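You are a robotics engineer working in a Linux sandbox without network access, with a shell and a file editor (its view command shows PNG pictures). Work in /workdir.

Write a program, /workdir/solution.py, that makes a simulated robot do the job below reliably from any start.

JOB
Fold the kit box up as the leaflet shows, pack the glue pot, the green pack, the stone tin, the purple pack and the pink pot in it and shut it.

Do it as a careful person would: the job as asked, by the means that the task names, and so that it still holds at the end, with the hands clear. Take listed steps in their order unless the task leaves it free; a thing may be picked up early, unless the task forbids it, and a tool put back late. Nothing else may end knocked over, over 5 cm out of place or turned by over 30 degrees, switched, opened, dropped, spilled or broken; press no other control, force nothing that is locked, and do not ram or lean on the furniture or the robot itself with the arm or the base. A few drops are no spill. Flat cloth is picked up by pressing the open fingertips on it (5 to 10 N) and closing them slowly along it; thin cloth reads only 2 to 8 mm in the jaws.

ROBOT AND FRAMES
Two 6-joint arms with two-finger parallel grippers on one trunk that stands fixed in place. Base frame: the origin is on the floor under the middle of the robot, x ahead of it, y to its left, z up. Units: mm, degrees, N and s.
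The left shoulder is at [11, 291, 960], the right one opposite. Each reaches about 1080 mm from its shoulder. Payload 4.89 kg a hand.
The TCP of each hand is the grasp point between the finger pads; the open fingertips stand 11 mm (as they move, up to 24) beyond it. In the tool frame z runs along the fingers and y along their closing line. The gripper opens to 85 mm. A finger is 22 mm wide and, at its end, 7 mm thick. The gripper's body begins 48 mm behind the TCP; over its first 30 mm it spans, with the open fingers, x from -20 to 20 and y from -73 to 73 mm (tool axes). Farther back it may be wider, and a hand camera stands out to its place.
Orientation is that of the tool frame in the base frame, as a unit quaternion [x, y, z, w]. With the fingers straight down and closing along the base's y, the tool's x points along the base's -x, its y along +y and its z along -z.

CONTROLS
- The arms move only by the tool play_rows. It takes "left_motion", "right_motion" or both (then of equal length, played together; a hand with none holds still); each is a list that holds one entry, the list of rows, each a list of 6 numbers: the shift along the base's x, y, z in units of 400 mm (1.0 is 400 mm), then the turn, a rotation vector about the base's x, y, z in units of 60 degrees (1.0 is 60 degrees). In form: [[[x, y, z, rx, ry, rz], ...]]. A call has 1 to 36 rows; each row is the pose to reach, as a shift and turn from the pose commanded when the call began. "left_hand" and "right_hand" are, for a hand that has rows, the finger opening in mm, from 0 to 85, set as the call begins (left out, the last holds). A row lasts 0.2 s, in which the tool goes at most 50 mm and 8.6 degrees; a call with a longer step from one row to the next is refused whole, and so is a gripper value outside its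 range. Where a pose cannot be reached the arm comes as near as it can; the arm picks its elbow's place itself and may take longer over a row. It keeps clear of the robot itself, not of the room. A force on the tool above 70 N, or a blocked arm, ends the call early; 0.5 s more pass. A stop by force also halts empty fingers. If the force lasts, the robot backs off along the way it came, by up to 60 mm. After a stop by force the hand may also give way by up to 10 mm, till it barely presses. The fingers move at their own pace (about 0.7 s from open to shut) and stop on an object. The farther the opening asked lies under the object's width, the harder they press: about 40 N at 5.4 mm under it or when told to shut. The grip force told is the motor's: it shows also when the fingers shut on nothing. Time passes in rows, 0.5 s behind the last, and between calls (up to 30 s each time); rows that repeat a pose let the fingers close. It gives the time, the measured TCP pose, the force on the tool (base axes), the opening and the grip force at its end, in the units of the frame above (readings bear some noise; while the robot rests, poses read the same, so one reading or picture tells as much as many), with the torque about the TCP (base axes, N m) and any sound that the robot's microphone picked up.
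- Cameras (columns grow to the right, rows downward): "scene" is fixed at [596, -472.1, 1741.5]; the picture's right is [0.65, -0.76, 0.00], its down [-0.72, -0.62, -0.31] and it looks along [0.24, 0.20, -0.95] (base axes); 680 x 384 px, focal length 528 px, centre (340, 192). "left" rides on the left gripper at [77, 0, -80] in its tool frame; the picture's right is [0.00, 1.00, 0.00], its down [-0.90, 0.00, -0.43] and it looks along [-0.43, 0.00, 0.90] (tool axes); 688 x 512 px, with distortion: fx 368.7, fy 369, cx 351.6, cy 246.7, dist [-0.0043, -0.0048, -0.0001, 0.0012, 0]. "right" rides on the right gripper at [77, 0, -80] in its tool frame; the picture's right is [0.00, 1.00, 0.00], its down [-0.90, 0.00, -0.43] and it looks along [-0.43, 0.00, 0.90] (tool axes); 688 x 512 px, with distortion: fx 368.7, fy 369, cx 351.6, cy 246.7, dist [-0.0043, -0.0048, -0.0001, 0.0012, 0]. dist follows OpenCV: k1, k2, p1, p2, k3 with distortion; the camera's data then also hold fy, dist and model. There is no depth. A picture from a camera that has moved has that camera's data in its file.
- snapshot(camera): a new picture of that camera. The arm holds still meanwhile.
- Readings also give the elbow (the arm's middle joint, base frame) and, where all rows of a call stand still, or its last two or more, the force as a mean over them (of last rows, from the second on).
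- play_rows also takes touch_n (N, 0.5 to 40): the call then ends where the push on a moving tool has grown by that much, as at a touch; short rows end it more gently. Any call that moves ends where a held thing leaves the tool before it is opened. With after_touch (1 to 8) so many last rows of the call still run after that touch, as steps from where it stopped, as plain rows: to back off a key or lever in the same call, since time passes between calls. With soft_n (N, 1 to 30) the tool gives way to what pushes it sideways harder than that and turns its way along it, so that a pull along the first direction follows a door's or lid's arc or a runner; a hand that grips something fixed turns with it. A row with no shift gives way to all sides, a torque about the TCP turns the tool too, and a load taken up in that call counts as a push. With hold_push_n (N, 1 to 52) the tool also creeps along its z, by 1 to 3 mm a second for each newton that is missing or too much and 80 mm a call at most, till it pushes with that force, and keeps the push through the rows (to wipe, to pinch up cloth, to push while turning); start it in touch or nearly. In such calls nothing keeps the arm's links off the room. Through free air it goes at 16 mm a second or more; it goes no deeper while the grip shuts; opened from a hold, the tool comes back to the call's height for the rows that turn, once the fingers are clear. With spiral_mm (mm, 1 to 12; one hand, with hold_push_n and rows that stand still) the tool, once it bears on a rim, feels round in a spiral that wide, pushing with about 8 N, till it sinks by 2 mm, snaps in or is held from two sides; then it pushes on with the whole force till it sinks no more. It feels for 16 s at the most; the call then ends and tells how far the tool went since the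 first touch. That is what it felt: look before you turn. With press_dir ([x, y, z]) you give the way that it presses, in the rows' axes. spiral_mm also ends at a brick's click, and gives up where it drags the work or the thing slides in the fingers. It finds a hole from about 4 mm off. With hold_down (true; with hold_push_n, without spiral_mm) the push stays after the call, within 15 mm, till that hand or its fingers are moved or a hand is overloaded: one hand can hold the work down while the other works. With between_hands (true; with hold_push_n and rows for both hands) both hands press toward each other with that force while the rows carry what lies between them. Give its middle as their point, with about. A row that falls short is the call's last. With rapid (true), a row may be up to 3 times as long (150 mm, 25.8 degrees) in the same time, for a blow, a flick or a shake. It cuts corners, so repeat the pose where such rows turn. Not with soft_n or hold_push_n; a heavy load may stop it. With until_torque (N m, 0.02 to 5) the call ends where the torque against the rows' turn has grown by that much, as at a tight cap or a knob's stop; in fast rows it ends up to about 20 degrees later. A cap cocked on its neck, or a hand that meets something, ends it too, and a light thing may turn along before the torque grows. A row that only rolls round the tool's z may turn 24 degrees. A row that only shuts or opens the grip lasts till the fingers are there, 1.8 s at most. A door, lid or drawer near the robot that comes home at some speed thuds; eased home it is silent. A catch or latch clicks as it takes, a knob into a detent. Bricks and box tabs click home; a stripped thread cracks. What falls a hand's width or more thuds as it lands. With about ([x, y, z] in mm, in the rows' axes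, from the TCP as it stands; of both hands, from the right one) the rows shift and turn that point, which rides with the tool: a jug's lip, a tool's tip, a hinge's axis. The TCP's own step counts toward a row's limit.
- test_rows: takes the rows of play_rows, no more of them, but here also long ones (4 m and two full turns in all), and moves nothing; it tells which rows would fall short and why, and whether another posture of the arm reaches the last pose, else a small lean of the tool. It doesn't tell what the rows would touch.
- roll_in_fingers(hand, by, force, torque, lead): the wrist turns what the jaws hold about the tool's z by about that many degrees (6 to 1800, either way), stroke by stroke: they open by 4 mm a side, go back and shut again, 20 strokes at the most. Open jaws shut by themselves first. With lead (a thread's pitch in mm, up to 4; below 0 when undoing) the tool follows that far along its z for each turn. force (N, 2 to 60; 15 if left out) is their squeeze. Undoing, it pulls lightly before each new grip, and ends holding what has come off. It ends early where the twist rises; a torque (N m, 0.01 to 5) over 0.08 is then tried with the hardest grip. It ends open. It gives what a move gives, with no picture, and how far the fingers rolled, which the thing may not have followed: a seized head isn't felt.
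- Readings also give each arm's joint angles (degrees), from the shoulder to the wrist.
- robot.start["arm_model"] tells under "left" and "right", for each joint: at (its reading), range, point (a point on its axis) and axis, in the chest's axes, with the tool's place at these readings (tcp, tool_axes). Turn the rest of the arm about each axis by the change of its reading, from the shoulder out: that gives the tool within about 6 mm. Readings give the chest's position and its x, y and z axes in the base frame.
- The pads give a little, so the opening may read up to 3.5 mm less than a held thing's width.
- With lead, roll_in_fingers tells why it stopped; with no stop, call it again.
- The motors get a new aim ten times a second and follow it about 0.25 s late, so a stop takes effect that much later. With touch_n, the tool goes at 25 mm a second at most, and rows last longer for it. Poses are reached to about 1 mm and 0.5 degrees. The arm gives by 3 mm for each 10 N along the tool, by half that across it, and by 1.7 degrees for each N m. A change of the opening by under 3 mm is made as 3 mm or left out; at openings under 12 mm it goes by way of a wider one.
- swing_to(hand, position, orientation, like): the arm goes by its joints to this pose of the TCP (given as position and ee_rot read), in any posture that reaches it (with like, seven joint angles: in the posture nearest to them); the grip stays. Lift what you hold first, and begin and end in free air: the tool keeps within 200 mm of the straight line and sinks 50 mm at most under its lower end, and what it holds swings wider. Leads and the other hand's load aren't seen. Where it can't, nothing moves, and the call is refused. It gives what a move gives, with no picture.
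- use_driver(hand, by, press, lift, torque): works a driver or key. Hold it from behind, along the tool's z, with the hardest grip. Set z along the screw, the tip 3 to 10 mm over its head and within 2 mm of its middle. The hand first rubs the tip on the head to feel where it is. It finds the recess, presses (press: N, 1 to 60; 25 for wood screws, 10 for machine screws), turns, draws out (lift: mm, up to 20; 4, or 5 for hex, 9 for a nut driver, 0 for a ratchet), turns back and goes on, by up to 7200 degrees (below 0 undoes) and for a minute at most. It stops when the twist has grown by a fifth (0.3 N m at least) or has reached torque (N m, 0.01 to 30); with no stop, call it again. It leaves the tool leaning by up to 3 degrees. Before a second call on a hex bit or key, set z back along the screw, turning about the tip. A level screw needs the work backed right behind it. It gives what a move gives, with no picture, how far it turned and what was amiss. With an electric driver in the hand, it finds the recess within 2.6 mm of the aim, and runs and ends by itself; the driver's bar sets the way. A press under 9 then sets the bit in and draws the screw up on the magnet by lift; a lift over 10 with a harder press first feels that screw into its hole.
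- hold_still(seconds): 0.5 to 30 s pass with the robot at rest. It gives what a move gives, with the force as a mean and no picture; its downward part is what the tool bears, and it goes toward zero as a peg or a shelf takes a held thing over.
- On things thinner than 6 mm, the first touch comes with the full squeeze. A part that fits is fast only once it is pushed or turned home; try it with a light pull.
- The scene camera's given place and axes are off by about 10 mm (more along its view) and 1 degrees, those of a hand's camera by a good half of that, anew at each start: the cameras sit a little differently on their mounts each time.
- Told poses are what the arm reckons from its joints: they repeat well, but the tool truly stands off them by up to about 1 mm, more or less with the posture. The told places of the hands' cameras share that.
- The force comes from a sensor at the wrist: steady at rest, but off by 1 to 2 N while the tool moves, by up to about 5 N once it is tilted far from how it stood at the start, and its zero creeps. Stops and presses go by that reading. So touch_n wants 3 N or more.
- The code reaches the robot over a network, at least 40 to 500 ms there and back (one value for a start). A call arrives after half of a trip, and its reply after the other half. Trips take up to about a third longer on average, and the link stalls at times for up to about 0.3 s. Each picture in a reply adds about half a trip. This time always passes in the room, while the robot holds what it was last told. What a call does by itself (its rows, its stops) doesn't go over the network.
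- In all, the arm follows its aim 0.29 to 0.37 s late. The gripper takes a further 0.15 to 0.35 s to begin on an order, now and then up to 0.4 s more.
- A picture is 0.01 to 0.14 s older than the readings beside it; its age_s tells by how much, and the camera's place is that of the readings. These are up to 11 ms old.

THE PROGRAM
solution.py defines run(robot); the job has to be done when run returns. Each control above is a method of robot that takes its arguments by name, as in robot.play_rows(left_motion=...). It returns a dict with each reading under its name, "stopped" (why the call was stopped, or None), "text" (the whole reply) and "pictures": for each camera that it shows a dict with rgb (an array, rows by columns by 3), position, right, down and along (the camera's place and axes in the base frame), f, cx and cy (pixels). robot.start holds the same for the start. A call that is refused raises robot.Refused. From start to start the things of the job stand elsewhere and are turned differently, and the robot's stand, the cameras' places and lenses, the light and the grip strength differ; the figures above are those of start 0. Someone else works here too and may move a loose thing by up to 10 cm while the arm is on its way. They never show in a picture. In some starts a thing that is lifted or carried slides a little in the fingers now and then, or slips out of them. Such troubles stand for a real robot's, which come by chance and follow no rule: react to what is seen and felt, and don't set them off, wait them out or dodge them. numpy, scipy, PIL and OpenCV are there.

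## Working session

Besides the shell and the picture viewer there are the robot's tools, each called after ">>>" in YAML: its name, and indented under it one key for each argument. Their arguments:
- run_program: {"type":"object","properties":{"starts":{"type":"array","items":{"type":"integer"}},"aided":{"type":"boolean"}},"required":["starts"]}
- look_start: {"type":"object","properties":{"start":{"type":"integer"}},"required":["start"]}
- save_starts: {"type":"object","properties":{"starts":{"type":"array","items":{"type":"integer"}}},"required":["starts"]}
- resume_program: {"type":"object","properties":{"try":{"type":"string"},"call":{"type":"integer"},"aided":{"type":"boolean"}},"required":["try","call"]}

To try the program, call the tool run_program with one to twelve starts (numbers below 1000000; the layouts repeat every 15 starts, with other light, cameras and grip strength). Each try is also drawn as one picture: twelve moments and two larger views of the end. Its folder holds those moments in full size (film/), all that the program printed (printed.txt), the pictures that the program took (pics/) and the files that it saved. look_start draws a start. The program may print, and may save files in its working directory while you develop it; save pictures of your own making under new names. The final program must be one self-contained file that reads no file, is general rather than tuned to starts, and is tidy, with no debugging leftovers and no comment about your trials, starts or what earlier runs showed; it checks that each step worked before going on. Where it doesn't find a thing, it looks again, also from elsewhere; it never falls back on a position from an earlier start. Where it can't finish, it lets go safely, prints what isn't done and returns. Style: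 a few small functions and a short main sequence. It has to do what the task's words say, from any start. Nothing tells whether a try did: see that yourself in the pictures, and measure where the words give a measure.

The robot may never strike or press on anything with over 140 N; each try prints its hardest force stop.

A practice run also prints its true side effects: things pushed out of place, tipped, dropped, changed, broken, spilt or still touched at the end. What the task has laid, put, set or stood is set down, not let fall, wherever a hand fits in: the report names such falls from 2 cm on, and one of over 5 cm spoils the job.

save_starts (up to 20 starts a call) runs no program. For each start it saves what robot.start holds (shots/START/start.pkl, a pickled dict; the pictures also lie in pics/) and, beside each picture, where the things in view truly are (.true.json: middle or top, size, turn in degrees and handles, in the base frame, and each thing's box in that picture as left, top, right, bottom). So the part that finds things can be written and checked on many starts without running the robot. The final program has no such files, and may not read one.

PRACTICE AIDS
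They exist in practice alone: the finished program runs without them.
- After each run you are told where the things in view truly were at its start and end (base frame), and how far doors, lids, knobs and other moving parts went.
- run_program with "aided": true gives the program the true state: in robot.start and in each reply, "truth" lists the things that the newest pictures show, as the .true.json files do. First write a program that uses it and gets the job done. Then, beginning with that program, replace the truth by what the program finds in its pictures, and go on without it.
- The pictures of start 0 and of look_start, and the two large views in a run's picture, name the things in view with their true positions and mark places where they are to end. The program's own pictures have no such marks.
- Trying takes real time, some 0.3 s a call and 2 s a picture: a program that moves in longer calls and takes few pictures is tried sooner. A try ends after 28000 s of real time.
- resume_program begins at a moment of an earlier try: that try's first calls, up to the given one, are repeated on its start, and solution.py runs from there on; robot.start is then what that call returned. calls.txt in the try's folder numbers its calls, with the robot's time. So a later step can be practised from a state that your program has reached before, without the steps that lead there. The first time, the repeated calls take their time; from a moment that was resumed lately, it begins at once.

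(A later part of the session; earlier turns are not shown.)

```bash
cd /workdir; wc -l dev/kit.py; sed -n 1,420p dev/kit.py
```

```text
882 dev/kit.py
"""Folds the kit box, packs the five things into it and shuts it.

The box's frame has its origin on the table under the middle of the base, y toward the front wall and z up.
One hand holds the card down while the other folds it; the right hand's camera finds and checks everything.
"""
import re
from collections import namedtuple
from itertools import product

import cv2
import numpy as np
from scipy.optimize import least_squares
from scipy.spatial.transform import Rotation as Rot

HANDS = ("left", "right")
SHOULDERS = {"left": np.array([60.0, 420.0, 0.0]), "right": np.array([60.0, -420.0, 0.0])}
UP = np.array([0.0, 0.0, 1.0])
TIP = 23.6          # shut fingertips beyond the TCP
HALF = 11.0         # half of a finger's width
SET = 0.6           # share of a fold that a crease keeps ...
SET_TIME = 7.0      # ... once it has been held this long
CARD = 0.09         # how much yellower the card is than the table
DESK = 740.0        # a desk's usual height, till this one is measured
TRAY_SIZE, TRAY_HEIGHT = 184.0, 22.0
FOLD_PLACE, PACK_PLACE, WALL = (-30, -361, 0), (-27, -199, 0), -741     # from the middle of the tray
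LOW, HIGH = 42 * UP, 66 * UP      # how high things are carried over each other and over the box's walls

# paint: the share of its width that is coloured, and from which height; hue: its range in degrees
Item = namedtuple("Item", "name length width height round paint hue vivid spot heading")
ITEMS = (Item("glue pot", 34, 34, 33, True, (0.9, 22), (96, 140), 0.16, (0, 0, 2), 0),
         Item("green pack", 48, 34, 20, False, (1, 1), (194, 238), 0.2, (47, 0, 2), 0),
         Item("stone tin", 42, 42, 20, True, (0.86, 20), (-14, 8), 0.26, (0, -44, 2), -90),
         Item("purple pack", 44, 32, 22, False, (0.97, 2), (26, 58), 0.12, (-47, 0, 2), 0),
         Item("pink pot", 34, 34, 26, True, (0.94, 4), (10, 30), 0.28, (0, 42, 2), 90))
Sighting = namedtuple("Sighting", "score place yaw")
Grip = namedtuple("Grip", "heading lean width")
Flap = namedtuple("Flap", "hinge out length")


class Stuck(Exception):
    """A step did not go as it should."""


# ---------------------------------------------------------------- geometry

def turn(axis, degrees):
    return Rot.from_euler(axis, degrees, degrees=True)


def unit(degrees):
    return np.array([np.cos(np.radians(degrees)), np.sin(np.radians(degrees)), 0.0])


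def span(vector):
    """The length of a vector as seen from above."""
    return np.linalg.norm(vector[..., :2], axis=-1)


def grid(xs, ys, z):
    x, y = np.meshgrid(xs, ys, indexing="ij")
    return np.dstack([x, y, np.full(x.shape, float(z))])


def attitude(heading, lean=0.0, roll=0.0):
    """Fingers down, their tips swung by `lean` toward `heading`; at roll 0 the camera trails."""
    return turn("z", heading) * turn("y", -lean) * turn("z", roll) * Rot.from_quat([0, 1, 0, 0])


def tip_depth(gap):
    """How far the fingertips stand beyond the TCP at an opening."""
    return np.sqrt(57.15 ** 2 - (gap / 2 - 5.5) ** 2) - 33.05


class Frame:
    def __init__(self, x, y, z, yaw):
        self.origin, self.yaw, self.rot = np.array([x, y, z], float), yaw, turn("z", yaw)

    def point(self, local):
        return self.origin + self.rot.apply(local)

    def local(self, point):
        return self.rot.inv().apply(point - self.origin)

    def pose(self, local, rot, offset=(0, 0, TIP)):
        """The TCP's pose that puts the tool's point `offset` on a point of this frame."""
        rot = self.rot * rot
        return self.point(local) - rot.apply(offset), rot


# ---------------------------------------------------------------- seeing

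def outline(corners, height=2):
    """Points at half height and outward normals along one side's edges and along their mirror images."""
    rows = []
    for start, end in zip(np.array(corners, float), np.array(corners[1:], float)):
        length = np.linalg.norm(end - start)
        way = (end - start) / length
        rows += [[(*(start + way * k), height / 2), (way[1], -way[0], 0)] for k in np.arange(3, length - 2, 4)]
    return np.concatenate([rows, np.array(rows) * (-1, 1, 1)])


LID = outline([(0, -330.5), (66, -330.5), (78.5, -286), (83, -279.5), (127, -262), (127, -187), (118, -169),
               (107, -153), (96, -143)])
BODY = outline([(96, -136.7), (126.5, -136.7), (136.3, -117), (136.3, -81), (138, -78), (138, 78), (136.3, 81),
                (136.3, 117), (126.5, 137), (90, 137), (83.3, 142), (80, 189), (0, 190)])
BLANK = np.concatenate([LID, BODY])
TUB = outline([(87.5, -70), (87.5, 81.5), (0, 81.5)], 53)


class Picture:
    """A hand camera's picture; `card` is 0 on the table, 1 on the card and more on brown things."""

    def __init__(self, data, mount):
        self.data = data
        self.log = np.log(cv2.GaussianBlur(data["rgb"].astype(np.float32), (0, 0), 0.7) + 4)
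        yellowness = np.float32([0.5, 0.5, -1])
        lit = self.log[self.log[..., 1] > np.log(45)]
        counts, levels = np.histogram(lit @ yellowness, np.arange(-0.4, 0.6, 0.01))
        counts = np.convolve(counts, (1, 2, 1), "same")
        palest = levels[np.argmax(counts > 0.3 * counts.max())]
        self.white = lit[abs(lit @ yellowness - palest - 0.02) < 0.02].mean(0)
        self.card = (self.log - self.white) @ yellowness / CARD
        self.card[self.log[..., 1] < np.log(35)] = np.nan
        self.remount(mount)

    def remount(self, mount):
        """Correct the camera's told place by a shift and a turn in its own axes."""
        told = np.column_stack([self.data[axis] for axis in ("right", "down", "along")])
        self.eye = self.data["position"] + told @ mount[:3]
        self.axes = told @ Rot.from_rotvec(mount[3:], degrees=True).as_matrix()

    def project(self, points):
        ray = (points - self.eye) @ self.axes
        x, y = np.moveaxis(ray[..., :2] / np.maximum(ray[..., 2:], 1), -1, 0).clip(-2, 2)
        k1, k2, p1, p2, k3 = self.data["dist"]
        r = np.minimum(x * x + y * y, 2)
        bulge = 1 + r * (k1 + r * (k2 + r * k3))
        u = x * bulge + 2 * p1 * x * y + p2 * (r + 2 * x * x)
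        v = y * bulge + 2 * p2 * x * y + p1 * (r + 2 * y * y)
        return np.stack([self.data["cx"] + self.data["f"] * u, self.data["cy"] + self.data["fy"] * v], -1)

    def sample(self, layer, points):
        """A layer's values at a table of points; nan where they are out of sight."""
        return cv2.remap(layer, self.project(points).astype(np.float32), None, cv2.INTER_LINEAR,
                         borderValue=(np.nan,) * 4)


def search_box(picture, near, edges):
    """Roughly the place and turn, about `near`, at which most of the edges part card from something else."""
    tops, normals = edges[::len(edges) // 50, 0] * (1, 1, 2), edges[::len(edges) // 50, 1]
    places = (near.origin + grid(np.arange(-150, 151, 6), np.arange(-150, 151, 6), 0)).reshape(-1, 1, 3)
    best = []
    for yaw in near.yaw + np.arange(-54, 55, 3):
        inner, outer = (picture.sample(picture.card, places + turn("z", yaw).apply(tops + side * normals))
                        for side in (-5, 5))
        scores = ((abs(inner - 1) < 0.5) & (abs(outer - 1) > 0.5)).sum(1)
        best.append((scores.max(), *places[scores.argmax(), 0], yaw))
    return Frame(*max(best)[1:])


def match_edges(picture, box, edges, reach):
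    """The edge points that show as a clean step from card to table, with each step's pixel and direction."""
    normals = box.rot.apply(edges[:, 1])
    facing = ((picture.eye - box.point(edges[:, 0])) * normals).sum(1) > 0
    local = edges[:, 0] * np.where(facing[:, None], (1, 1, 0), (1, 1, 2))
    steps = np.arange(-reach - 4, reach + 4.1, 0.5)
    card = picture.sample(picture.card, box.point(local)[:, None] + steps[:, None] * normals[:, None])
    inner, outer = card[:, :5].mean(1), card[:, -5:].mean(1)
    clean = (abs(inner - 1.2) < 0.65) & (abs(outer) < 0.45) & (inner - outer > 0.6) & np.isfinite(card.sum(1))
    share = ((card - outer[:, None])[clean] / (inner - outer)[clean, None]).clip(-0.1, 1.1)
    found = box.point(local)[clean] + normals[clean] * (share.sum(1, keepdims=True) - len(steps) / 2) / 2
    pixels = picture.project(found)
    along = picture.project(found + np.cross(normals[clean], UP)) - pixels
    return local[clean], pixels, along[:, ::-1] * (1, -1) / span(along)[:, None]


def fit_box(pictures, box, edges, calibrate=False):
    """The box that fits the edges, the share of them that it explains and, to calibrate, the camera's mount."""
    def frame(guess):
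        return Frame(*guess[:2], guess[3] if calibrate else box.origin[2], guess[2])

    def misses(guess):
        for picture in pictures if calibrate else ():
            picture.remount(guess[4:])
        return np.concatenate([((picture.project(frame(guess).point(points)) - pixels) * across).sum(1)
                               for picture, (points, pixels, across) in zip(pictures, matches)])

    guess = np.array([*box.origin[:2], box.yaw, box.origin[2], *np.zeros(6)])[:10 if calibrate else 3]
    for reach in (12, 12, 6, 3, 3):
        matches = [match_edges(picture, frame(guess), edges, reach) for picture in pictures]
        if sum(len(points) for points, _, _ in matches) > 20:
            guess = least_squares(misses, guess, loss="cauchy", f_scale=reach / 4).x
    return frame(guess), (abs(misses(guess)) < 1.5).sum() / len(edges) / len(pictures), guess[4:]


def find_box(picture, near, edges):
    box, share, _ = fit_box([picture], near, edges)
    if share < 0.6:
        box, share, _ = max(fit_box([picture], search_box(picture, near, edges), edges), (box, share, None),
                            key=lambda fit: fit[1])
    return box if share > 0.4 else None


def find_tray(picture, table):
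    """The foot of the middle of the brown patch that has the tray's size."""
    spots = grid(np.arange(400, 1100, 2), np.arange(-300, 500, 2), table + TRAY_HEIGHT)
    card = picture.sample(picture.card, spots)
    brown = cv2.morphologyEx((card > 2).astype(np.uint8), cv2.MORPH_CLOSE, np.ones((7, 7)))
    for patch in cv2.findContours(brown, cv2.RETR_EXTERNAL, cv2.CHAIN_APPROX_SIMPLE)[0]:
        (column, row), size, _ = cv2.minAreaRect(patch)
        if np.allclose(np.multiply(size, 2), TRAY_SIZE, atol=25):
            return spots[round(row), round(column)] - UP * TRAY_HEIGHT
    return None


def silhouette(item, yaw, eye, level):
    """The item's coloured part, as `eye` sees it on the plane at `level`; all from the middle of its foot."""
    share, lowest = item.paint
    rim = [unit(a) for a in range(0, 360, 15)] if item.round else list(product((1, -1), (1, -1), (0,)))
    rim = turn("z", yaw).apply(np.array(rim) * (item.length, item.width, 0) * share / 2)
    rays = np.vstack([rim + UP * lowest, rim + UP * item.height]) - eye
    return cv2.convexHull((eye + rays * (level - eye[2]) / rays[:, 2:])[:, :2].astype(np.float32))


def find_item(picture, item, spots):
    """The patch of the item's colour that is most like it in shape; `spots` is a millimetre grid on the table."""
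    level = (item.paint[1] + item.height) / 2
    red, green, blue = np.moveaxis(picture.sample(picture.log, spots + UP * level) - picture.white, -1, 0)
    hue = (np.degrees(np.arctan2(blue - green, red - green)) + 90) % 360 - 90
    mask = (hue > item.hue[0]) & (hue < item.hue[1]) & (np.hypot(red - green, blue - green) > item.vivid)
    mask = cv2.morphologyEx(mask.astype(np.uint8), cv2.MORPH_OPEN, np.ones((3, 3)))
    mask = cv2.morphologyEx(mask, cv2.MORPH_CLOSE, np.ones((5, 5)))
    best = Sighting(0, None, 0)
    for patch in cv2.findContours(mask, cv2.RETR_EXTERNAL, cv2.CHAIN_APPROX_SIMPLE)[0]:
        if not 300 < cv2.contourArea(patch) < 4000:
            continue
        hull = cv2.convexHull(patch[..., ::-1].astype(np.float32))
        moments = cv2.moments(hull)
        middle = np.float32([moments["m10"], moments["m01"], 0]) / np.float32(moments["m00"])
        place = spots[0, 0] + middle
        for yaw in (0,) if item.round else range(-90, 90, 2):
            shape = silhouette(item, yaw, picture.eye - place, level)
            shared = cv2.intersectConvexConvex(hull - middle[:2], shape)[0]
            score = shared / (moments["m00"] + cv2.contourArea(shape) - shared)
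            if score > best.score:
                best = Sighting(score, place, yaw)
    return best


class Eye:
    """The right hand's camera, and where it has seen things."""

    def __init__(self, arms):
        self.arms, self.mount, self.table = arms, np.zeros(6), DESK
        self.box = self.tray = None
        self.seen = {}

    def shoot(self, target, heading=0, lean=None, distance=380):
        """A picture with the target in the middle of the field that the fingers leave free."""
        target = np.array([*target[:2], self.table])
        if self.tray is not None:
            target[1] = max(target[1], self.tray[1] + WALL + 230)
        if lean is None:
            lean = max(-14, (span(target - SHOULDERS["right"]) - 830) / 8)
        rot = attitude(heading, lean)
        self.arms.move("right", (target - rot.apply(np.array([-0.24, 0, 0.97]) * distance + (77, 0, -80)), rot),
                       gap=85, rest=1)
        return Picture(self.arms.robot.snapshot(camera="right")["pictures"]["right"], self.mount)

    def survey(self):
        """Find the tray and the flat blank; the blank, seen from all sides, also calibrates the camera."""
        for target in ((730, 40), (730, 120), (730, -80), (850, 40)):
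            overview = self.shoot(target, 0, 10, 400)
            self.tray = find_tray(overview, self.table)
            if self.tray is not None:
                break
        else:
            raise Stuck("the tray is not to be seen")
        middle = self.tray + FOLD_PLACE + (55, 0, 0)
        pictures = [self.shoot(middle + (0, y, 0), heading, lean, distance) for y, heading, lean, distance in
                    ((10, 0, 25, 300), (-70, 50, 5, 380), (-40, -60, 15, 400), (-10, 0, -10, 430))]
        for picture in reversed(pictures):
            for each in pictures:
                each.remount(np.zeros(6))
            self.box, share, self.mount = fit_box(pictures, search_box(picture, Frame(*middle, 0), BLANK), BLANK, True)
            if share > 0.4:
                break
        else:
            raise Stuck("the blank is not to be seen")
        self.table = self.box.origin[2]
        overview.remount(self.mount)
        tray = find_tray(overview, self.table)
        self.tray = np.array([*(self.tray if tray is None else tray)[:2], self.table])
        for picture in (overview, *pictures):
            self.note_items(picture)

    def find_box(self, edges):
        spot = (-70, 60, 0) if edges is TUB else (0, -150, 0)
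        for aside in ((0, 0, 0), (70, -70, 0), (-60, 90, 0)):
            box = find_box(self.shoot(self.box.point(spot) + aside), self.box, edges)
            if box:
                self.box = box
                return
        raise Stuck("the box is not to be seen")

    def is_bare(self, *points, lean=None):
        """Whether no card is to be seen at these points of the box's frame."""
        points = self.box.point(points)
        picture = self.shoot(points.mean(0), lean=lean)
        card = picture.sample(picture.card, points[:, None] + grid((-1, 0, 1), (-8, -4, 0, 4, 8), 0).reshape(-1, 3))
        return bool((((card > 0.55) & (card < 2)).mean(1) < 0.4).all())

    def note_items(self, picture):
        spots = self.tray + grid(np.arange(-140, 370), np.arange(WALL, -20), 1)
        found = {item: find_item(picture, item, spots) for item in ITEMS}
        self.seen.update({item: sighting for item, sighting in found.items() if sighting.score > 0.82})
        return found

    def find_item(self, item):
        """Look where the item was last, then all over the table, till it is seen whole."""
        targets = [self.seen.pop(item).place] if item in self.seen else []
        targets += [self.tray + (x, y, 0) for x, y in ((220, -250), (220, -500), (-30, -200), (130, -380), (130, -100))]
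        sightings = []
        for target in targets:
            sightings.append(self.note_items(self.shoot(target))[item])
            if item in self.seen:
                return self.seen[item]
        best = max(sightings, key=lambda sighting: sighting.score)
        if best.score < 0.5:
            raise Stuck(f"the {item.name} is not to be seen")
        self.seen[item] = best
        return best


# ---------------------------------------------------------------- moving

class Arms:
    def __init__(self, robot):
        self.robot, self.state = robot, robot.start
        self.aim = {hand: self.pose(hand) for hand in HANDS}
        self.pressing = set()

    def pose(self, hand):
        return np.array(self.state[hand + "_position"], float), Rot.from_quat(self.state[hand + "_ee_rot"])

    def force(self, hand):
        return np.array(self.state[hand + "_force"], float)

    def gap(self, hand):
        return self.state[hand + "_finger_gap"]

    def play(self, paths, **options):
        """One call with a row for each pose of each hand's path; gives the reason if it fell short."""
        for hand, path in paths.items():
            start, start_rot = self.aim[hand]
            rows = [[*(place - start) / 400, *(rot * start_rot.inv()).as_rotvec(degrees=True) / 60] for place, rot in path]
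            options[hand + "_motion"] = [np.array(rows).tolist()]
        self.state = self.robot.play_rows(**options)
        why = self.state["stopped"] or next((key for key in self.state if "out of reach" in key), "")
        self.aim.update({hand: self.pose(hand) for hand in HANDS} if why else
                        {hand: path[-1] for hand, path in paths.items()})
        return why

    def move(self, hand, *poses, step=40.0, gap=None, rest=0, touch=None):
        """Go through the poses on straight lines; with `touch`, tells whether something was met."""
        path = [self.aim[hand]]
        for place, rot in poses:
            start, start_rot = path[-1]
            swing = (rot * start_rot.inv()).as_rotvec()
            count = int(max(np.linalg.norm(place - start) / step, np.linalg.norm(swing) / 0.135)) + 1
            path += [(start + (place - start) * k, Rot.from_rotvec(swing * k) * start_rot)
                     for k in np.arange(1, count + 1) / count]
        path = path[1:] + path[-1:] * rest
        options = {name: float(value) for name, value in ((hand + "_hand", gap), ("touch_n", touch)) if value is not None}
        for first in range(0, len(path), 36):
            why = self.play({hand: path[first:first + 36]}, **options)
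            if "left the tool" in why:
                row = re.search(r"row (\d+)", why)
                return self.move(hand, *path[first + int(row[1]) - 1 if row else -1:], step=step, touch=touch)
            if why and touch and "as was asked" in why:
                return True
            if why:
                raise Stuck(why)
        return False

    def shift(self, hand, by, **how):
        place, rot = self.aim[hand]
        return self.move(hand, (place + by, rot), **how)

    def travel(self, hand, pose, height, gap=None):
        """Rise to `height`, cross over and stop above the pose."""
        place, rot = self.aim[hand]
        self.move(hand, (np.array([*place[:2], max(place[2], height)]), rot),
                  (np.array([*pose[0][:2], max(pose[0][2], height)]), pose[1]), gap=gap)

    def grip(self, hand, gap):
        self.move(hand, gap=min(gap, 85), rest=5)

    def wait(self, seconds):
        self.state = self.robot.hold_still(seconds=seconds)

    def downward(self, hand):
        """The way to press so that the arm's give does not drag the work sideways."""
        back = (SHOULDERS[hand] - self.aim[hand][0]) * (1, 1, 0)
        way = 0.16 * back / span(back) - UP
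        return way / np.linalg.norm(way)

    def press(self, hand, newtons):
        """Press down, and keep pressing while the other hand works."""
        self.pressing.add(hand)
        self.play({hand: [self.aim[hand]] * 8}, hold_push_n=newtons, hold_down=True,
                  press_dir=self.downward(hand).tolist())

    def let_up(self, hand):
        if hand in self.pressing:
            self.pressing.remove(hand)
            self.shift(hand, -45 * self.downward(hand), step=8, rest=1)
            self.aim[hand] = self.pose(hand)[0], self.aim[hand][1]
```

```bash
cd /workdir; sed -n 420,860p dev/kit.py
```

```text
# ---------------------------------------------------------------- folding

class Folder:
    """The hands' work on the card, for a box that stands at `box`."""

    def __init__(self, arms, box):
        self.arms, self.box = arms, box

    def reach(self, hand, pose, gap=0, above=15.0, height=100):
        self.arms.travel(hand, pose, self.box.origin[2] + height, gap)
        self.arms.move(hand, (pose[0] + UP * above, pose[1]))

    def hold(self, hand, spot, rot):
        pose = self.box.pose([*spot, 2 + HALF * abs(rot.apply([1, 0, 0])[2])], rot)
        self.reach(hand, pose)
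        self.arms.move(hand, pose, step=6)
        self.arms.press(hand, 45)

    def slide(self, goal):
        """Draw the card to the goal and square it, with one fingertip on the base and one on the back wall."""
        def at(hand, share, z):
            frame = Frame(*(self.box.origin + (goal - self.box.origin) * share), self.box.yaw * (1 - share))
            if hand == "left":
                return frame.pose((0, 20, 7 + z), attitude(-75 - frame.yaw, 28))
            return frame.pose((0, -125, 2 + z), attitude(-frame.yaw))

        course = [(0, z) for z in (9, 3, -3, -8, -8)] + [(k, -8) for k in np.linspace(0, 1, 26)] + [(1, -3), (1, 3), (1, 15)]
        for hand in reversed(HANDS):
            self.reach(hand, at(hand, 0, 0))
        self.arms.play({hand: [at(hand, *point) for point in course] for hand in HANDS})

    def on_flap(self, flap, rot, u, z):
        """The pose that has the finger's leading edge `u` outside the flap's hinge and `z` over the table."""
        lead = (-HALF * np.sign(rot.apply([1, 0, 0]) @ flap.out), 0, TIP)
        return self.box.pose(np.array([*flap.hinge, 0]) + flap.out * u + UP * z, rot, lead)

    def pry(self, hand, flap, rot):
        """Catch the edge of a flap that lies on the table and lift it by friction."""
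        out = self.box.rot.apply(flap.out)
        for squeeze in (15, 18, 21, 24):
            self.reach(hand, self.on_flap(flap, rot, flap.length + 8, 0), height=100 if squeeze == 15 else 50)
            self.arms.move(hand, self.on_flap(flap, rot, flap.length + 8, -2), step=5)
            for radius in flap.length - np.arange(2, 14, 2):
                self.arms.move(hand, self.on_flap(flap, rot, radius, -2), step=4, rest=1)
                if self.arms.force(hand) @ out > 6:
                    break
            radius -= (squeeze - self.arms.force(hand) @ out) / 3
            arc = [(radius - a / 15) * unit(a) for a in (0, 3, 6, 10, 14, 19, 24, 30, 37, 45)]
            self.arms.move(hand, *[self.on_flap(flap, rot, u, z - 2) for u, z, _ in arc], rest=10)
            caught = self.arms.force(hand) @ (out + UP) > 5
            u, z, _ = (flap.length + 10) * unit(45)
            self.arms.move(hand, self.on_flap(flap, rot, u, z), self.on_flap(flap, rot, flap.length + 10, z), step=8)
            if caught:
                return
        raise Stuck("the finger does not catch the flap's edge")

    def crease(self, hand, flap, rot, angle, start=17, clear=8):
        """Get under a raised flap, fold it over to `angle` and hold it there till the crease has set."""
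        def at(a):
            c, s, _ = unit(a)
            if a < 90:
                return self.on_flap(flap, rot, flap.length * c + s - 2 * c, flap.length * s - 12)
            return self.on_flap(flap, rot, (flap.length - 12) * c + s, 1 + (flap.length - 12) * s - c)

        self.arms.move(hand, *[self.on_flap(flap, rot, flap.length + clear, z) for z in (30, 3)], step=12)
        self.arms.move(hand, *[at(a) for a in np.linspace(start, angle, 24)])
        self.arms.wait(SET_TIME)
        self.arms.move(hand, *[at(a) for a in np.linspace(angle, angle * SET - 25, 8)])

    def ear(self, hand, sx, sy, rot):
        def at(a):
            c, s, _ = unit(a)
            along, push = np.array([-sx * s, sy * c, 0]), np.array([-sx * c, -sy * s, 0])
            x, y = np.abs(push @ rot.as_matrix()[:, :2])
            finger = 1 + max(HALF * x + 6.5 * y, 7.5 * x + 13 * y)
            return self.box.pose((86 * sx, 77.5 * sy, 22) + along * 42 - push * finger, rot)

        self.reach(hand, at(-55), above=45)
        self.arms.move(hand, at(-55), step=12)
        self.arms.move(hand, *[at(a) for a in np.linspace(-45, 145, 28)])
        self.arms.wait(SET_TIME)
        self.arms.move(hand, *[at(a) for a in np.linspace(145, 145 * SET - 15, 8)])
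        self.arms.shift(hand, UP * 50, step=15)

    def side(self, sx):
        out = np.array([sx, 0, 0])
        self.hold("left", (-22 * sx, 20), attitude(-90, 28))
        self.pry("right", Flap((86 * sx, 20), out, 51.5), attitude(0))
        self.crease("right", Flap((86 * sx, -45), out, 51.5), attitude(0), 158)

    def back_ears(self):
        self.hold("left", (0, 35), attitude(-90, 28))
        for sx in (1, -1):
            self.ear("right", sx, -1, attitude(0))

    def front_ears(self):
        self.hold("right", (0, -35), attitude(90, 25))
        for sx in (1, -1):
            self.ear("left", sx, 1, attitude(-90, 8))

    def front_panel(self, hinge, length, angle):
        flap = Flap((0, hinge), unit(90), length)
        self.hold("right", (0, -35), attitude(90, 25))
        self.pry("left", flap, attitude(-90))
        self.crease("left", flap, attitude(-90), angle)
        self.arms.shift("left", self.box.rot.apply([0, 20, 10]))

    def lock_front(self):
        """Roll the inner wall down between the left fingers, then press its tabs home with the right."""
        def at(u, z, lean, gap=32):
            rot = attitude(-90, lean, 90)
            side = np.sign(rot.apply([0, 1, 0])[1])
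            return self.box.pose((-35, 80.5 + u, z), rot, (0, side * gap / 2, tip_depth(gap)))

        self.hold("right", (0, -35), attitude(90, 25))
        self.reach("left", at(65, 38, 50), gap=32, above=30, height=120)
        self.arms.move("left", at(65, 38, 50), at(30, 38, 50), at(1, 41, 50), at(1, 41, 25), at(1, 41, 0), at(1, 18, 0),
                       step=6)
        for gap, z in ((24, 15), (17, 13), (8.5, 12)):
            self.arms.move("left", at(1, z, 0, gap), gap=gap, rest=6)
        self.arms.let_up("right")
        rot = attitude(180, 30, -90)
        top = self.box.pose((62, 77, 60), rot)
        self.arms.move("right", self.box.pose((62, 0, 90), rot), (top[0] + UP * 12, top[1]))
        self.arms.move("right", top, step=5)
        self.arms.press("right", 35)
        self.arms.let_up("right")
        self.arms.move("right", self.box.pose((62, -60, 110), rot))
        self.arms.grip("left", 25)
        self.arms.shift("left", UP * 70, step=15)

    def wing(self, sx):
        out = np.array([sx, 0, 0])
        self.hold("left", (-20 * sx, -170), attitude(-90, 20))
        self.pry("right", Flap((82 * sx, -200), out, 43), attitude(0))
        self.crease("right", Flap((82 * sx, -245), out, 43), attitude(0), 165)

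    def lid_flap(self):
        self.hold("left", (0, -170), attitude(-90, 20))
        self.pry("right", Flap((0, -285), unit(-90), 44), attitude(90))
        self.crease("right", Flap((35, -285), unit(-90), 44), attitude(90), 108)

    def back_wall(self):
        """Lift the lid by its flap till a finger fits under it, then crease the back wall upright."""
        def at(angle):
            c, s, _ = unit(angle)
            return self.box.pose((0, -80 - 205.5 * c, 1 + 205.5 * s), attitude(-90, 0.6 * angle, 90), (0, 0, TIP + 14))

        self.hold("left", (0, 15), attitude(-90, 28))
        self.reach("right", at(0), gap=50, above=45)
        self.arms.move("right", at(0), step=10)
        self.arms.grip("right", 0)
        self.arms.move("right", *[at(a) for a in np.linspace(2, 42, 16)], rest=10)
        self.arms.move("right", *[at(a) for a in np.linspace(42, 22, 6)])
        self.arms.grip("right", 50)
        self.arms.shift("right", self.arms.aim["right"][1].apply([0, 0, -50]), step=15)
        self.arms.travel("right", self.box.pose((0, -335, 100), attitude(90)), self.box.origin[2] + 160, gap=0)
        self.crease("right", Flap((0, -80), unit(-90), 206), attitude(90), 91, start=6, clear=40)

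    def shut(self):
        """The open right hand swings the back wall and the lid over, while the left one tucks the flap in."""
        def behind(y, z, lean):
            rot = attitude(90, lean, -90)
            return self.box.pose((0, y, z), rot, (0, 49.5 * np.sign(rot.apply([0, 1, 0])[1]), tip_depth(85)))

        def on_wall(angle):
            c, s, _ = unit(angle)
            return behind(-83 - 206 * c, 206 * s - 20, max(0, 0.875 * (angle - 50)))

        def on_lid(slope):
            c, s, _ = unit(slope)
            lean = min(35, slope + 15)
            lift = 1 + 7 * max(0, unit(lean - slope)[1])
            reach = 80 + 8 * np.clip(1 - slope / 20, 0, 1)
            return behind(-80 + reach * c - lift * s, 54 + reach * s + lift * c, lean)

        def by_flap(y, z):
            return self.box.pose((0, y, z), attitude(-90, 18), (-HALF, 0, TIP))

        def on_flap(slope, fold):
            return by_flap(*((-80, 54, 0) + 152 * unit(slope) + 26 * unit(slope - fold) + unit(slope - fold + 90))[:2])

        top = self.box.pose((0, 81.5, 54), attitude(-90, 30))
        self.arms.move("right", behind(-300, 200, 0), gap=85)
        self.reach("left", top, height=120)
        self.arms.move("left", top, step=6)
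        self.arms.press("left", 15)
        self.arms.move("right", behind(-300, 50, 0), *map(on_wall, np.linspace(20, 90, 18)))
        self.arms.move("right", on_lid(90), step=10)
        self.arms.move("right", *map(on_lid, np.linspace(87, 38, 16)))
        self.arms.let_up("left")
        self.arms.move("left", by_flap(125, 80), step=15)
        self.arms.move("right", *map(on_lid, np.linspace(35, 21, 8)))
        self.arms.move("left", *[on_flap(21, fold) for fold in np.linspace(45, 114, 16)])
        self.arms.move("left", *[on_flap(slope, 114) for slope in np.linspace(20, 15, 6)])
        self.arms.move("right", *map(on_lid, np.linspace(20, 10, 6)))
        self.arms.shift("left", self.box.rot.apply([0, 40, 10]), step=6)
        self.arms.move("right", *map(on_lid, np.linspace(9, -3, 8)))
        self.arms.wait(SET_TIME)
        self.arms.shift("right", self.box.rot.apply([0, -15, 60]), step=8)


# ---------------------------------------------------------------- packing

def grip_pose(item, place, grip):
    """The pose that has the item standing at `place` between the ends of the pads."""
    c, s, _ = unit(grip.lean)
    rot = attitude(grip.heading, grip.lean)
    height = max(5, item.height - 17) + HALF * s + 7 * c
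    return place + UP * height - rot.apply([0, 0, tip_depth(grip.width) - 7]), rot


def hand_balls(pose, width):
    """Centres and radii of balls round the right hand's open fingertips, knuckles, camera and three wrist joints."""
    corners = [(HALF, width / 2 + 18, 15), (-HALF, width / 2 + 18, 15), (20, 73, -60), (-20, 73, -60), (100, 22, -80)]
    hand = pose[0] + pose[1].apply(np.vstack([corners, np.multiply(corners, (1, -1, 1))]))
    along = pose[1].apply([0, 0, 1])
    wrist = pose[0] - 242 * along
    x, y, _ = wrist - SHOULDERS["right"]
    right = unit(np.degrees(np.arctan2(y, x) - np.arcsin(127 / np.hypot(x, y))) - 90)
    back = np.cross(along, right)
    middle = wrist + 100 * back / np.linalg.norm(back)
    return np.vstack([hand, wrist, middle, middle + 145 * right]), np.array([0] * len(hand) + [45] * 3)


class Packer:
    """The right hand's work on the things, by what the eye has seen."""

    def __init__(self, arms, eye):
        self.arms, self.eye = arms, eye
        self.box_stands = False

    def room(self, item, points, radii):
        """How far the balls keep from the other things, the box's walls and its open lid."""
        x, y, z = self.eye.box.local(points).T
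        gaps = [z - radii + 8]
        if self.box_stands:
            gaps.append(np.maximum(abs(np.maximum(abs(x) - 86, abs(y) - 77)), z - 54) - radii)
            gaps.append(np.max([abs(x) - 86, abs(y + 187) - 68, z - np.minimum(164, -0.73 * y)], axis=0) - radii)
        for other, sighting in self.eye.seen.items():
            if other is not item:
                radius = np.hypot(other.length, 0 if other.round else other.width) / 2
                gaps.append(np.maximum(span(points - sighting.place) - radius, z - other.height - 6) - radii)
        return np.min(gaps)

    def cost(self, item, place, grip):
        """Low for an upright grip with room round it, endless for one out of reach."""
        points, radii = hand_balls(grip_pose(item, place, grip), grip.width)
        wrist = points[-3]
        if span(wrist - SHOULDERS["right"]) > 799 + 115 * unit(grip.lean)[0] or wrist[1] < self.eye.tray[1] + WALL + 190:
            return np.inf
        return grip.lean + abs(grip.heading) / 20 + 4 * max(0, 8 - self.room(item, points, radii))

    def plan(self, item, *goals):
        """The best grip here and at the goals; a pack may be taken askew, since the jaws square it up."""
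        _, place, yaw = self.eye.seen[item]
        if item.round:
            ways = [(heading, item.width, 0) for heading in range(-140, 141, 10)]
        else:
            ways = [(yaw + 90 * quarter + askew, (item.width, item.length)[quarter % 2], abs(askew))
                    for quarter in range(-2, 3) for askew in range(-30, 31, 10)]
        options = [(Grip(heading, lean, width), askew) for heading, width, askew in ways if abs(heading) <= 140
                   for lean in range(0, 46, 3)]
        cost, grip = min((max(self.cost(item, at, grip) for at in (place, *goals)) + askew, grip) for grip, askew in options)
        if cost == np.inf:
            raise Stuck(f"the {item.name} is out of reach")
        return grip

    def free_spot(self, item):
        """A place on the table that is clear of the box's way and of the other things, and easy to reach."""
        spots = (self.eye.tray + grid(np.arange(175, 290, 5), np.arange(WALL + 205, -140, 5), 0)).reshape(-1, 3)
        costs = span(spots - self.eye.seen[item].place) / 10 + np.maximum(0, span(spots - SHOULDERS["right"]) - 890)
        costs += 20 * np.maximum(0, 185 - self.eye.box.local(spots)[:, 0])
        for other, sighting in self.eye.seen.items():
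            if other is not item:
                costs += 20 * np.maximum(0, 72 - span(spots - sighting.place))
        return spots[costs.argmin()]

    def check_hold(self, grip):
        if abs(self.arms.gap("right") - grip.width - 1) > 4 or self.arms.state["right_finger_force"] < 5:
            raise Stuck("it is not in the fingers")

    def pick(self, item, grip):
        place, rot = grip_pose(item, self.eye.seen[item].place, grip)
        back = rot.apply([0, 0, -1])
        self.arms.move("right", (place + 90 * back, rot), (place + 45 * back, rot), gap=grip.width + 18)
        if self.arms.move("right", (place, rot), step=5, rest=1, touch=8):
            raise Stuck("something is in the fingers' way")
        self.arms.grip("right", grip.width - 4)
        self.check_hold(grip)
        self.arms.move("right", (place + 22 * UP, rot), (place + 22 * UP + 22 * back, rot), step=10)

    def carry(self, item, grip, route):
        """Take the item by the route's places and headings, and set it down under the last."""
        self.pick(item, grip)
        self.arms.move("right", *[grip_pose(item, place, grip._replace(heading=heading)) for place, heading in route],
                       step=25)
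        self.check_hold(grip)
        drop = UP * (route[-1][0][2] - self.eye.table)
        self.eye.seen[item] = self.eye.seen[item]._replace(place=route[-1][0] - drop)
        self.arms.shift("right", -drop - 3 * UP, step=5, touch=6)
        self.arms.grip("right", grip.width + 12)
        self.arms.shift("right", 20 * UP + self.arms.aim["right"][1].apply([0, 0, -50]), step=12)

    def put_aside(self, item):
        spot = self.free_spot(item)
        grip = self.plan(item, spot)
        self.carry(item, grip, [(spot + LOW, grip.heading)])

    def put_in(self, item):
        """Take the item round the open lid to its place in the box; a far one is fetched nearer instead."""
        box, place, grip = self.eye.box, self.eye.seen[item].place, self.plan(item)
        x, y, _ = box.local(place)
        if grip.lean > 18 and x > 86:
            return self.put_aside(item)
        goal, heading, ways = box.point(item.spot), box.yaw + item.heading, []
        if y < -95:
            clear = 100 - box.local(hand_balls(grip_pose(item, box.origin, grip), grip.width)[0][:-3])[:, 0].min()
            place = box.point((clear, -95, 0))
            ways = [box.point((clear, y, 0)) + LOW, place + LOW] if x < clear else [place + LOW]
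        ways.append(place + (goal - place) * 10 / max(span(goal - place), 10) + HIGH)
        self.carry(item, grip, [(way, grip.heading) for way in ways]
                   + [((place + goal) / 2 + HIGH, (grip.heading + heading) / 2), (goal + HIGH, heading)])


# ---------------------------------------------------------------- the job

class Job:
    def __init__(self, robot):
        self.arms = Arms(robot)
        self.eye = Eye(self.arms)
        self.packer = Packer(self.arms, self.eye)
        self.task = "find the things"

    def withdraw(self):
        """Park the left hand and lift the right one off the box."""
        for hand in HANDS:
            self.arms.let_up(hand)
        self.arms.travel("left", (np.array([560, 290, self.eye.table + 220]), attitude(0)), self.eye.table + 130)
        place = self.arms.aim["right"][0]
        if span(place - SHOULDERS["right"]) < 860 and place[2] < self.eye.table + 200:
            self.arms.shift("right", UP * (self.eye.table + 200 - place[2]))

    def let_go(self):
        """Set down what the right hand may hold, open both hands and lift them."""
        if self.arms.gap("right") > 20 and self.arms.state["right_finger_force"] > 5:
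            self.arms.shift("right", -UP * 80, step=5, touch=6)
        for hand in HANDS:
            self.arms.let_up(hand)
            if self.arms.aim[hand][0][2] < self.eye.table + 190:
                self.arms.grip(hand, self.arms.gap(hand) + 16)
                self.arms.shift(hand, 20 * UP + self.arms.aim[hand][1].apply([0, 0, -50]), step=12)

    def achieve(self, task, step, done, tries=3):
        """Repeat a step till it is seen to have worked."""
        self.task = task
        for _ in range(tries):
            try:
                step()
            except Stuck as trouble:
                print(f"Trouble in the step '{task}': {trouble}")
                self.let_go()
            self.withdraw()
            if done():
                return print("Done:", task)
        raise Stuck("it did not work in several goes")

    def find_box(self, edges):
        """Hands for the box as it now stands, with the right one out of the left one's way."""
        self.eye.find_box(edges)
        self.arms.move("right", (self.eye.tray + (0, WALL + 230, 230), attitude(0)))
        return Folder(self.arms, self.eye.box)

    def settle(self, edges, place):
        """Find the box and, if it is to stand at a place, slide it there."""
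        hands = self.find_box(edges)
        for _ in range(0 if place is None else 4):
            goal = self.eye.tray + place
            if span(goal - hands.box.origin) < 9 and abs(hands.box.yaw) < 3:
                break
            hands.slide(goal)
            self.eye.box = Frame(*goal, 0)
            self.withdraw()
            hands = self.find_box(edges)
        return hands

    def fold(self, task, edges, place, step, *bare, **how):
        """Do a fold, after which there is to be no card at the points `bare`."""
        self.achieve(task, lambda: step(self.settle(edges, place)), lambda: self.eye.is_bare(*bare, **how))

    def put_aside_unless(self, item, is_fine):
        def done():
            return is_fine(self.eye.find_item(item).place)

        if not done():
            self.achieve(f"move the {item.name} to a better place", lambda: self.packer.put_aside(item), done, 5)

    def prepare(self):
        """Find everything, draw the blank to where both hands reach it, and the things to where the right one does."""
        def is_clear(place):
            return place[0] > self.eye.tray[0] + 162

        self.withdraw()
        self.eye.survey()
        for item in ITEMS:
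            if item not in self.eye.seen or not is_clear(self.eye.seen[item].place):
                self.put_aside_unless(item, is_clear)
        self.settle(LID, FOLD_PLACE)
        for item in ITEMS:
            self.put_aside_unless(item, lambda place: is_clear(place) and self.packer.plan(item).lean <= 12)

    def fold_tub(self):
        def fold(task, step, *bare):
            self.fold(task, LID, FOLD_PLACE, step, *bare)

        fold("raise the far side", lambda hands: hands.side(1), (120, 0, 0))
        fold("raise the near side", lambda hands: hands.side(-1), (-120, 0, 0))
        fold("fold the back ears in", Folder.back_ears, (87, -112, 38), (-87, -112, 38))
        fold("fold the front ears in", Folder.front_ears, (87, 112, 38), (-87, 112, 38))
        fold("crease the inner wall", lambda hands: hands.front_panel(137, 53, 150), (0, 172, 0))
        fold("raise the front wall", lambda hands: hands.front_panel(80.5, 59.5, 88), (0, 134, 0))
        fold("lock the front wall", Folder.lock_front, (0, 97, 0))

    def fold_lid(self):
        def fold(task, step, *bare):
            self.fold(task, TUB, PACK_PLACE, step, *bare)

        self.settle(LID, PACK_PLACE)
        fold("fold the lid's flap", Folder.lid_flap, (0, -322, 0))
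        fold("fold the far wing", lambda hands: hands.wing(1), (112, -225, 0))
        fold("fold the near wing", lambda hands: hands.wing(-1), (-112, -225, 0))
        fold("raise the back wall", Folder.back_wall, (0, -285, 0))
        self.packer.box_stands = True

    def pack(self, item):
        def is_packed():
            self.eye.find_box(TUB)
            return span(self.eye.find_item(item).place - self.eye.box.point(item.spot)) < 8

        if not is_packed():
```

```bash
cd /workdir; sed -n 860,1400p dev/kit.py
```

```text
        if not is_packed():
            self.achieve(f"pack the {item.name}", lambda: self.packer.put_in(item), is_packed, 7)

    def shut(self):
        self.fold("shut the lid", TUB, None, Folder.shut, *[(84, y, 65) for y in (55, -20, -75, -130)], lean=28)


def run(robot):
    job = Job(robot)
    try:
        job.prepare()
        job.fold_tub()
        job.fold_lid()
        for item in ITEMS:
            job.pack(item)
        job.shut()
    except (Stuck, robot.Refused) as trouble:
        print(f"Not done: {job.task} ({trouble}), and all that follows it.")
        try:
            job.let_go()
            job.withdraw()
        except (Stuck, robot.Refused) as trouble:
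            print("The hands could not be drawn back:", trouble)
```

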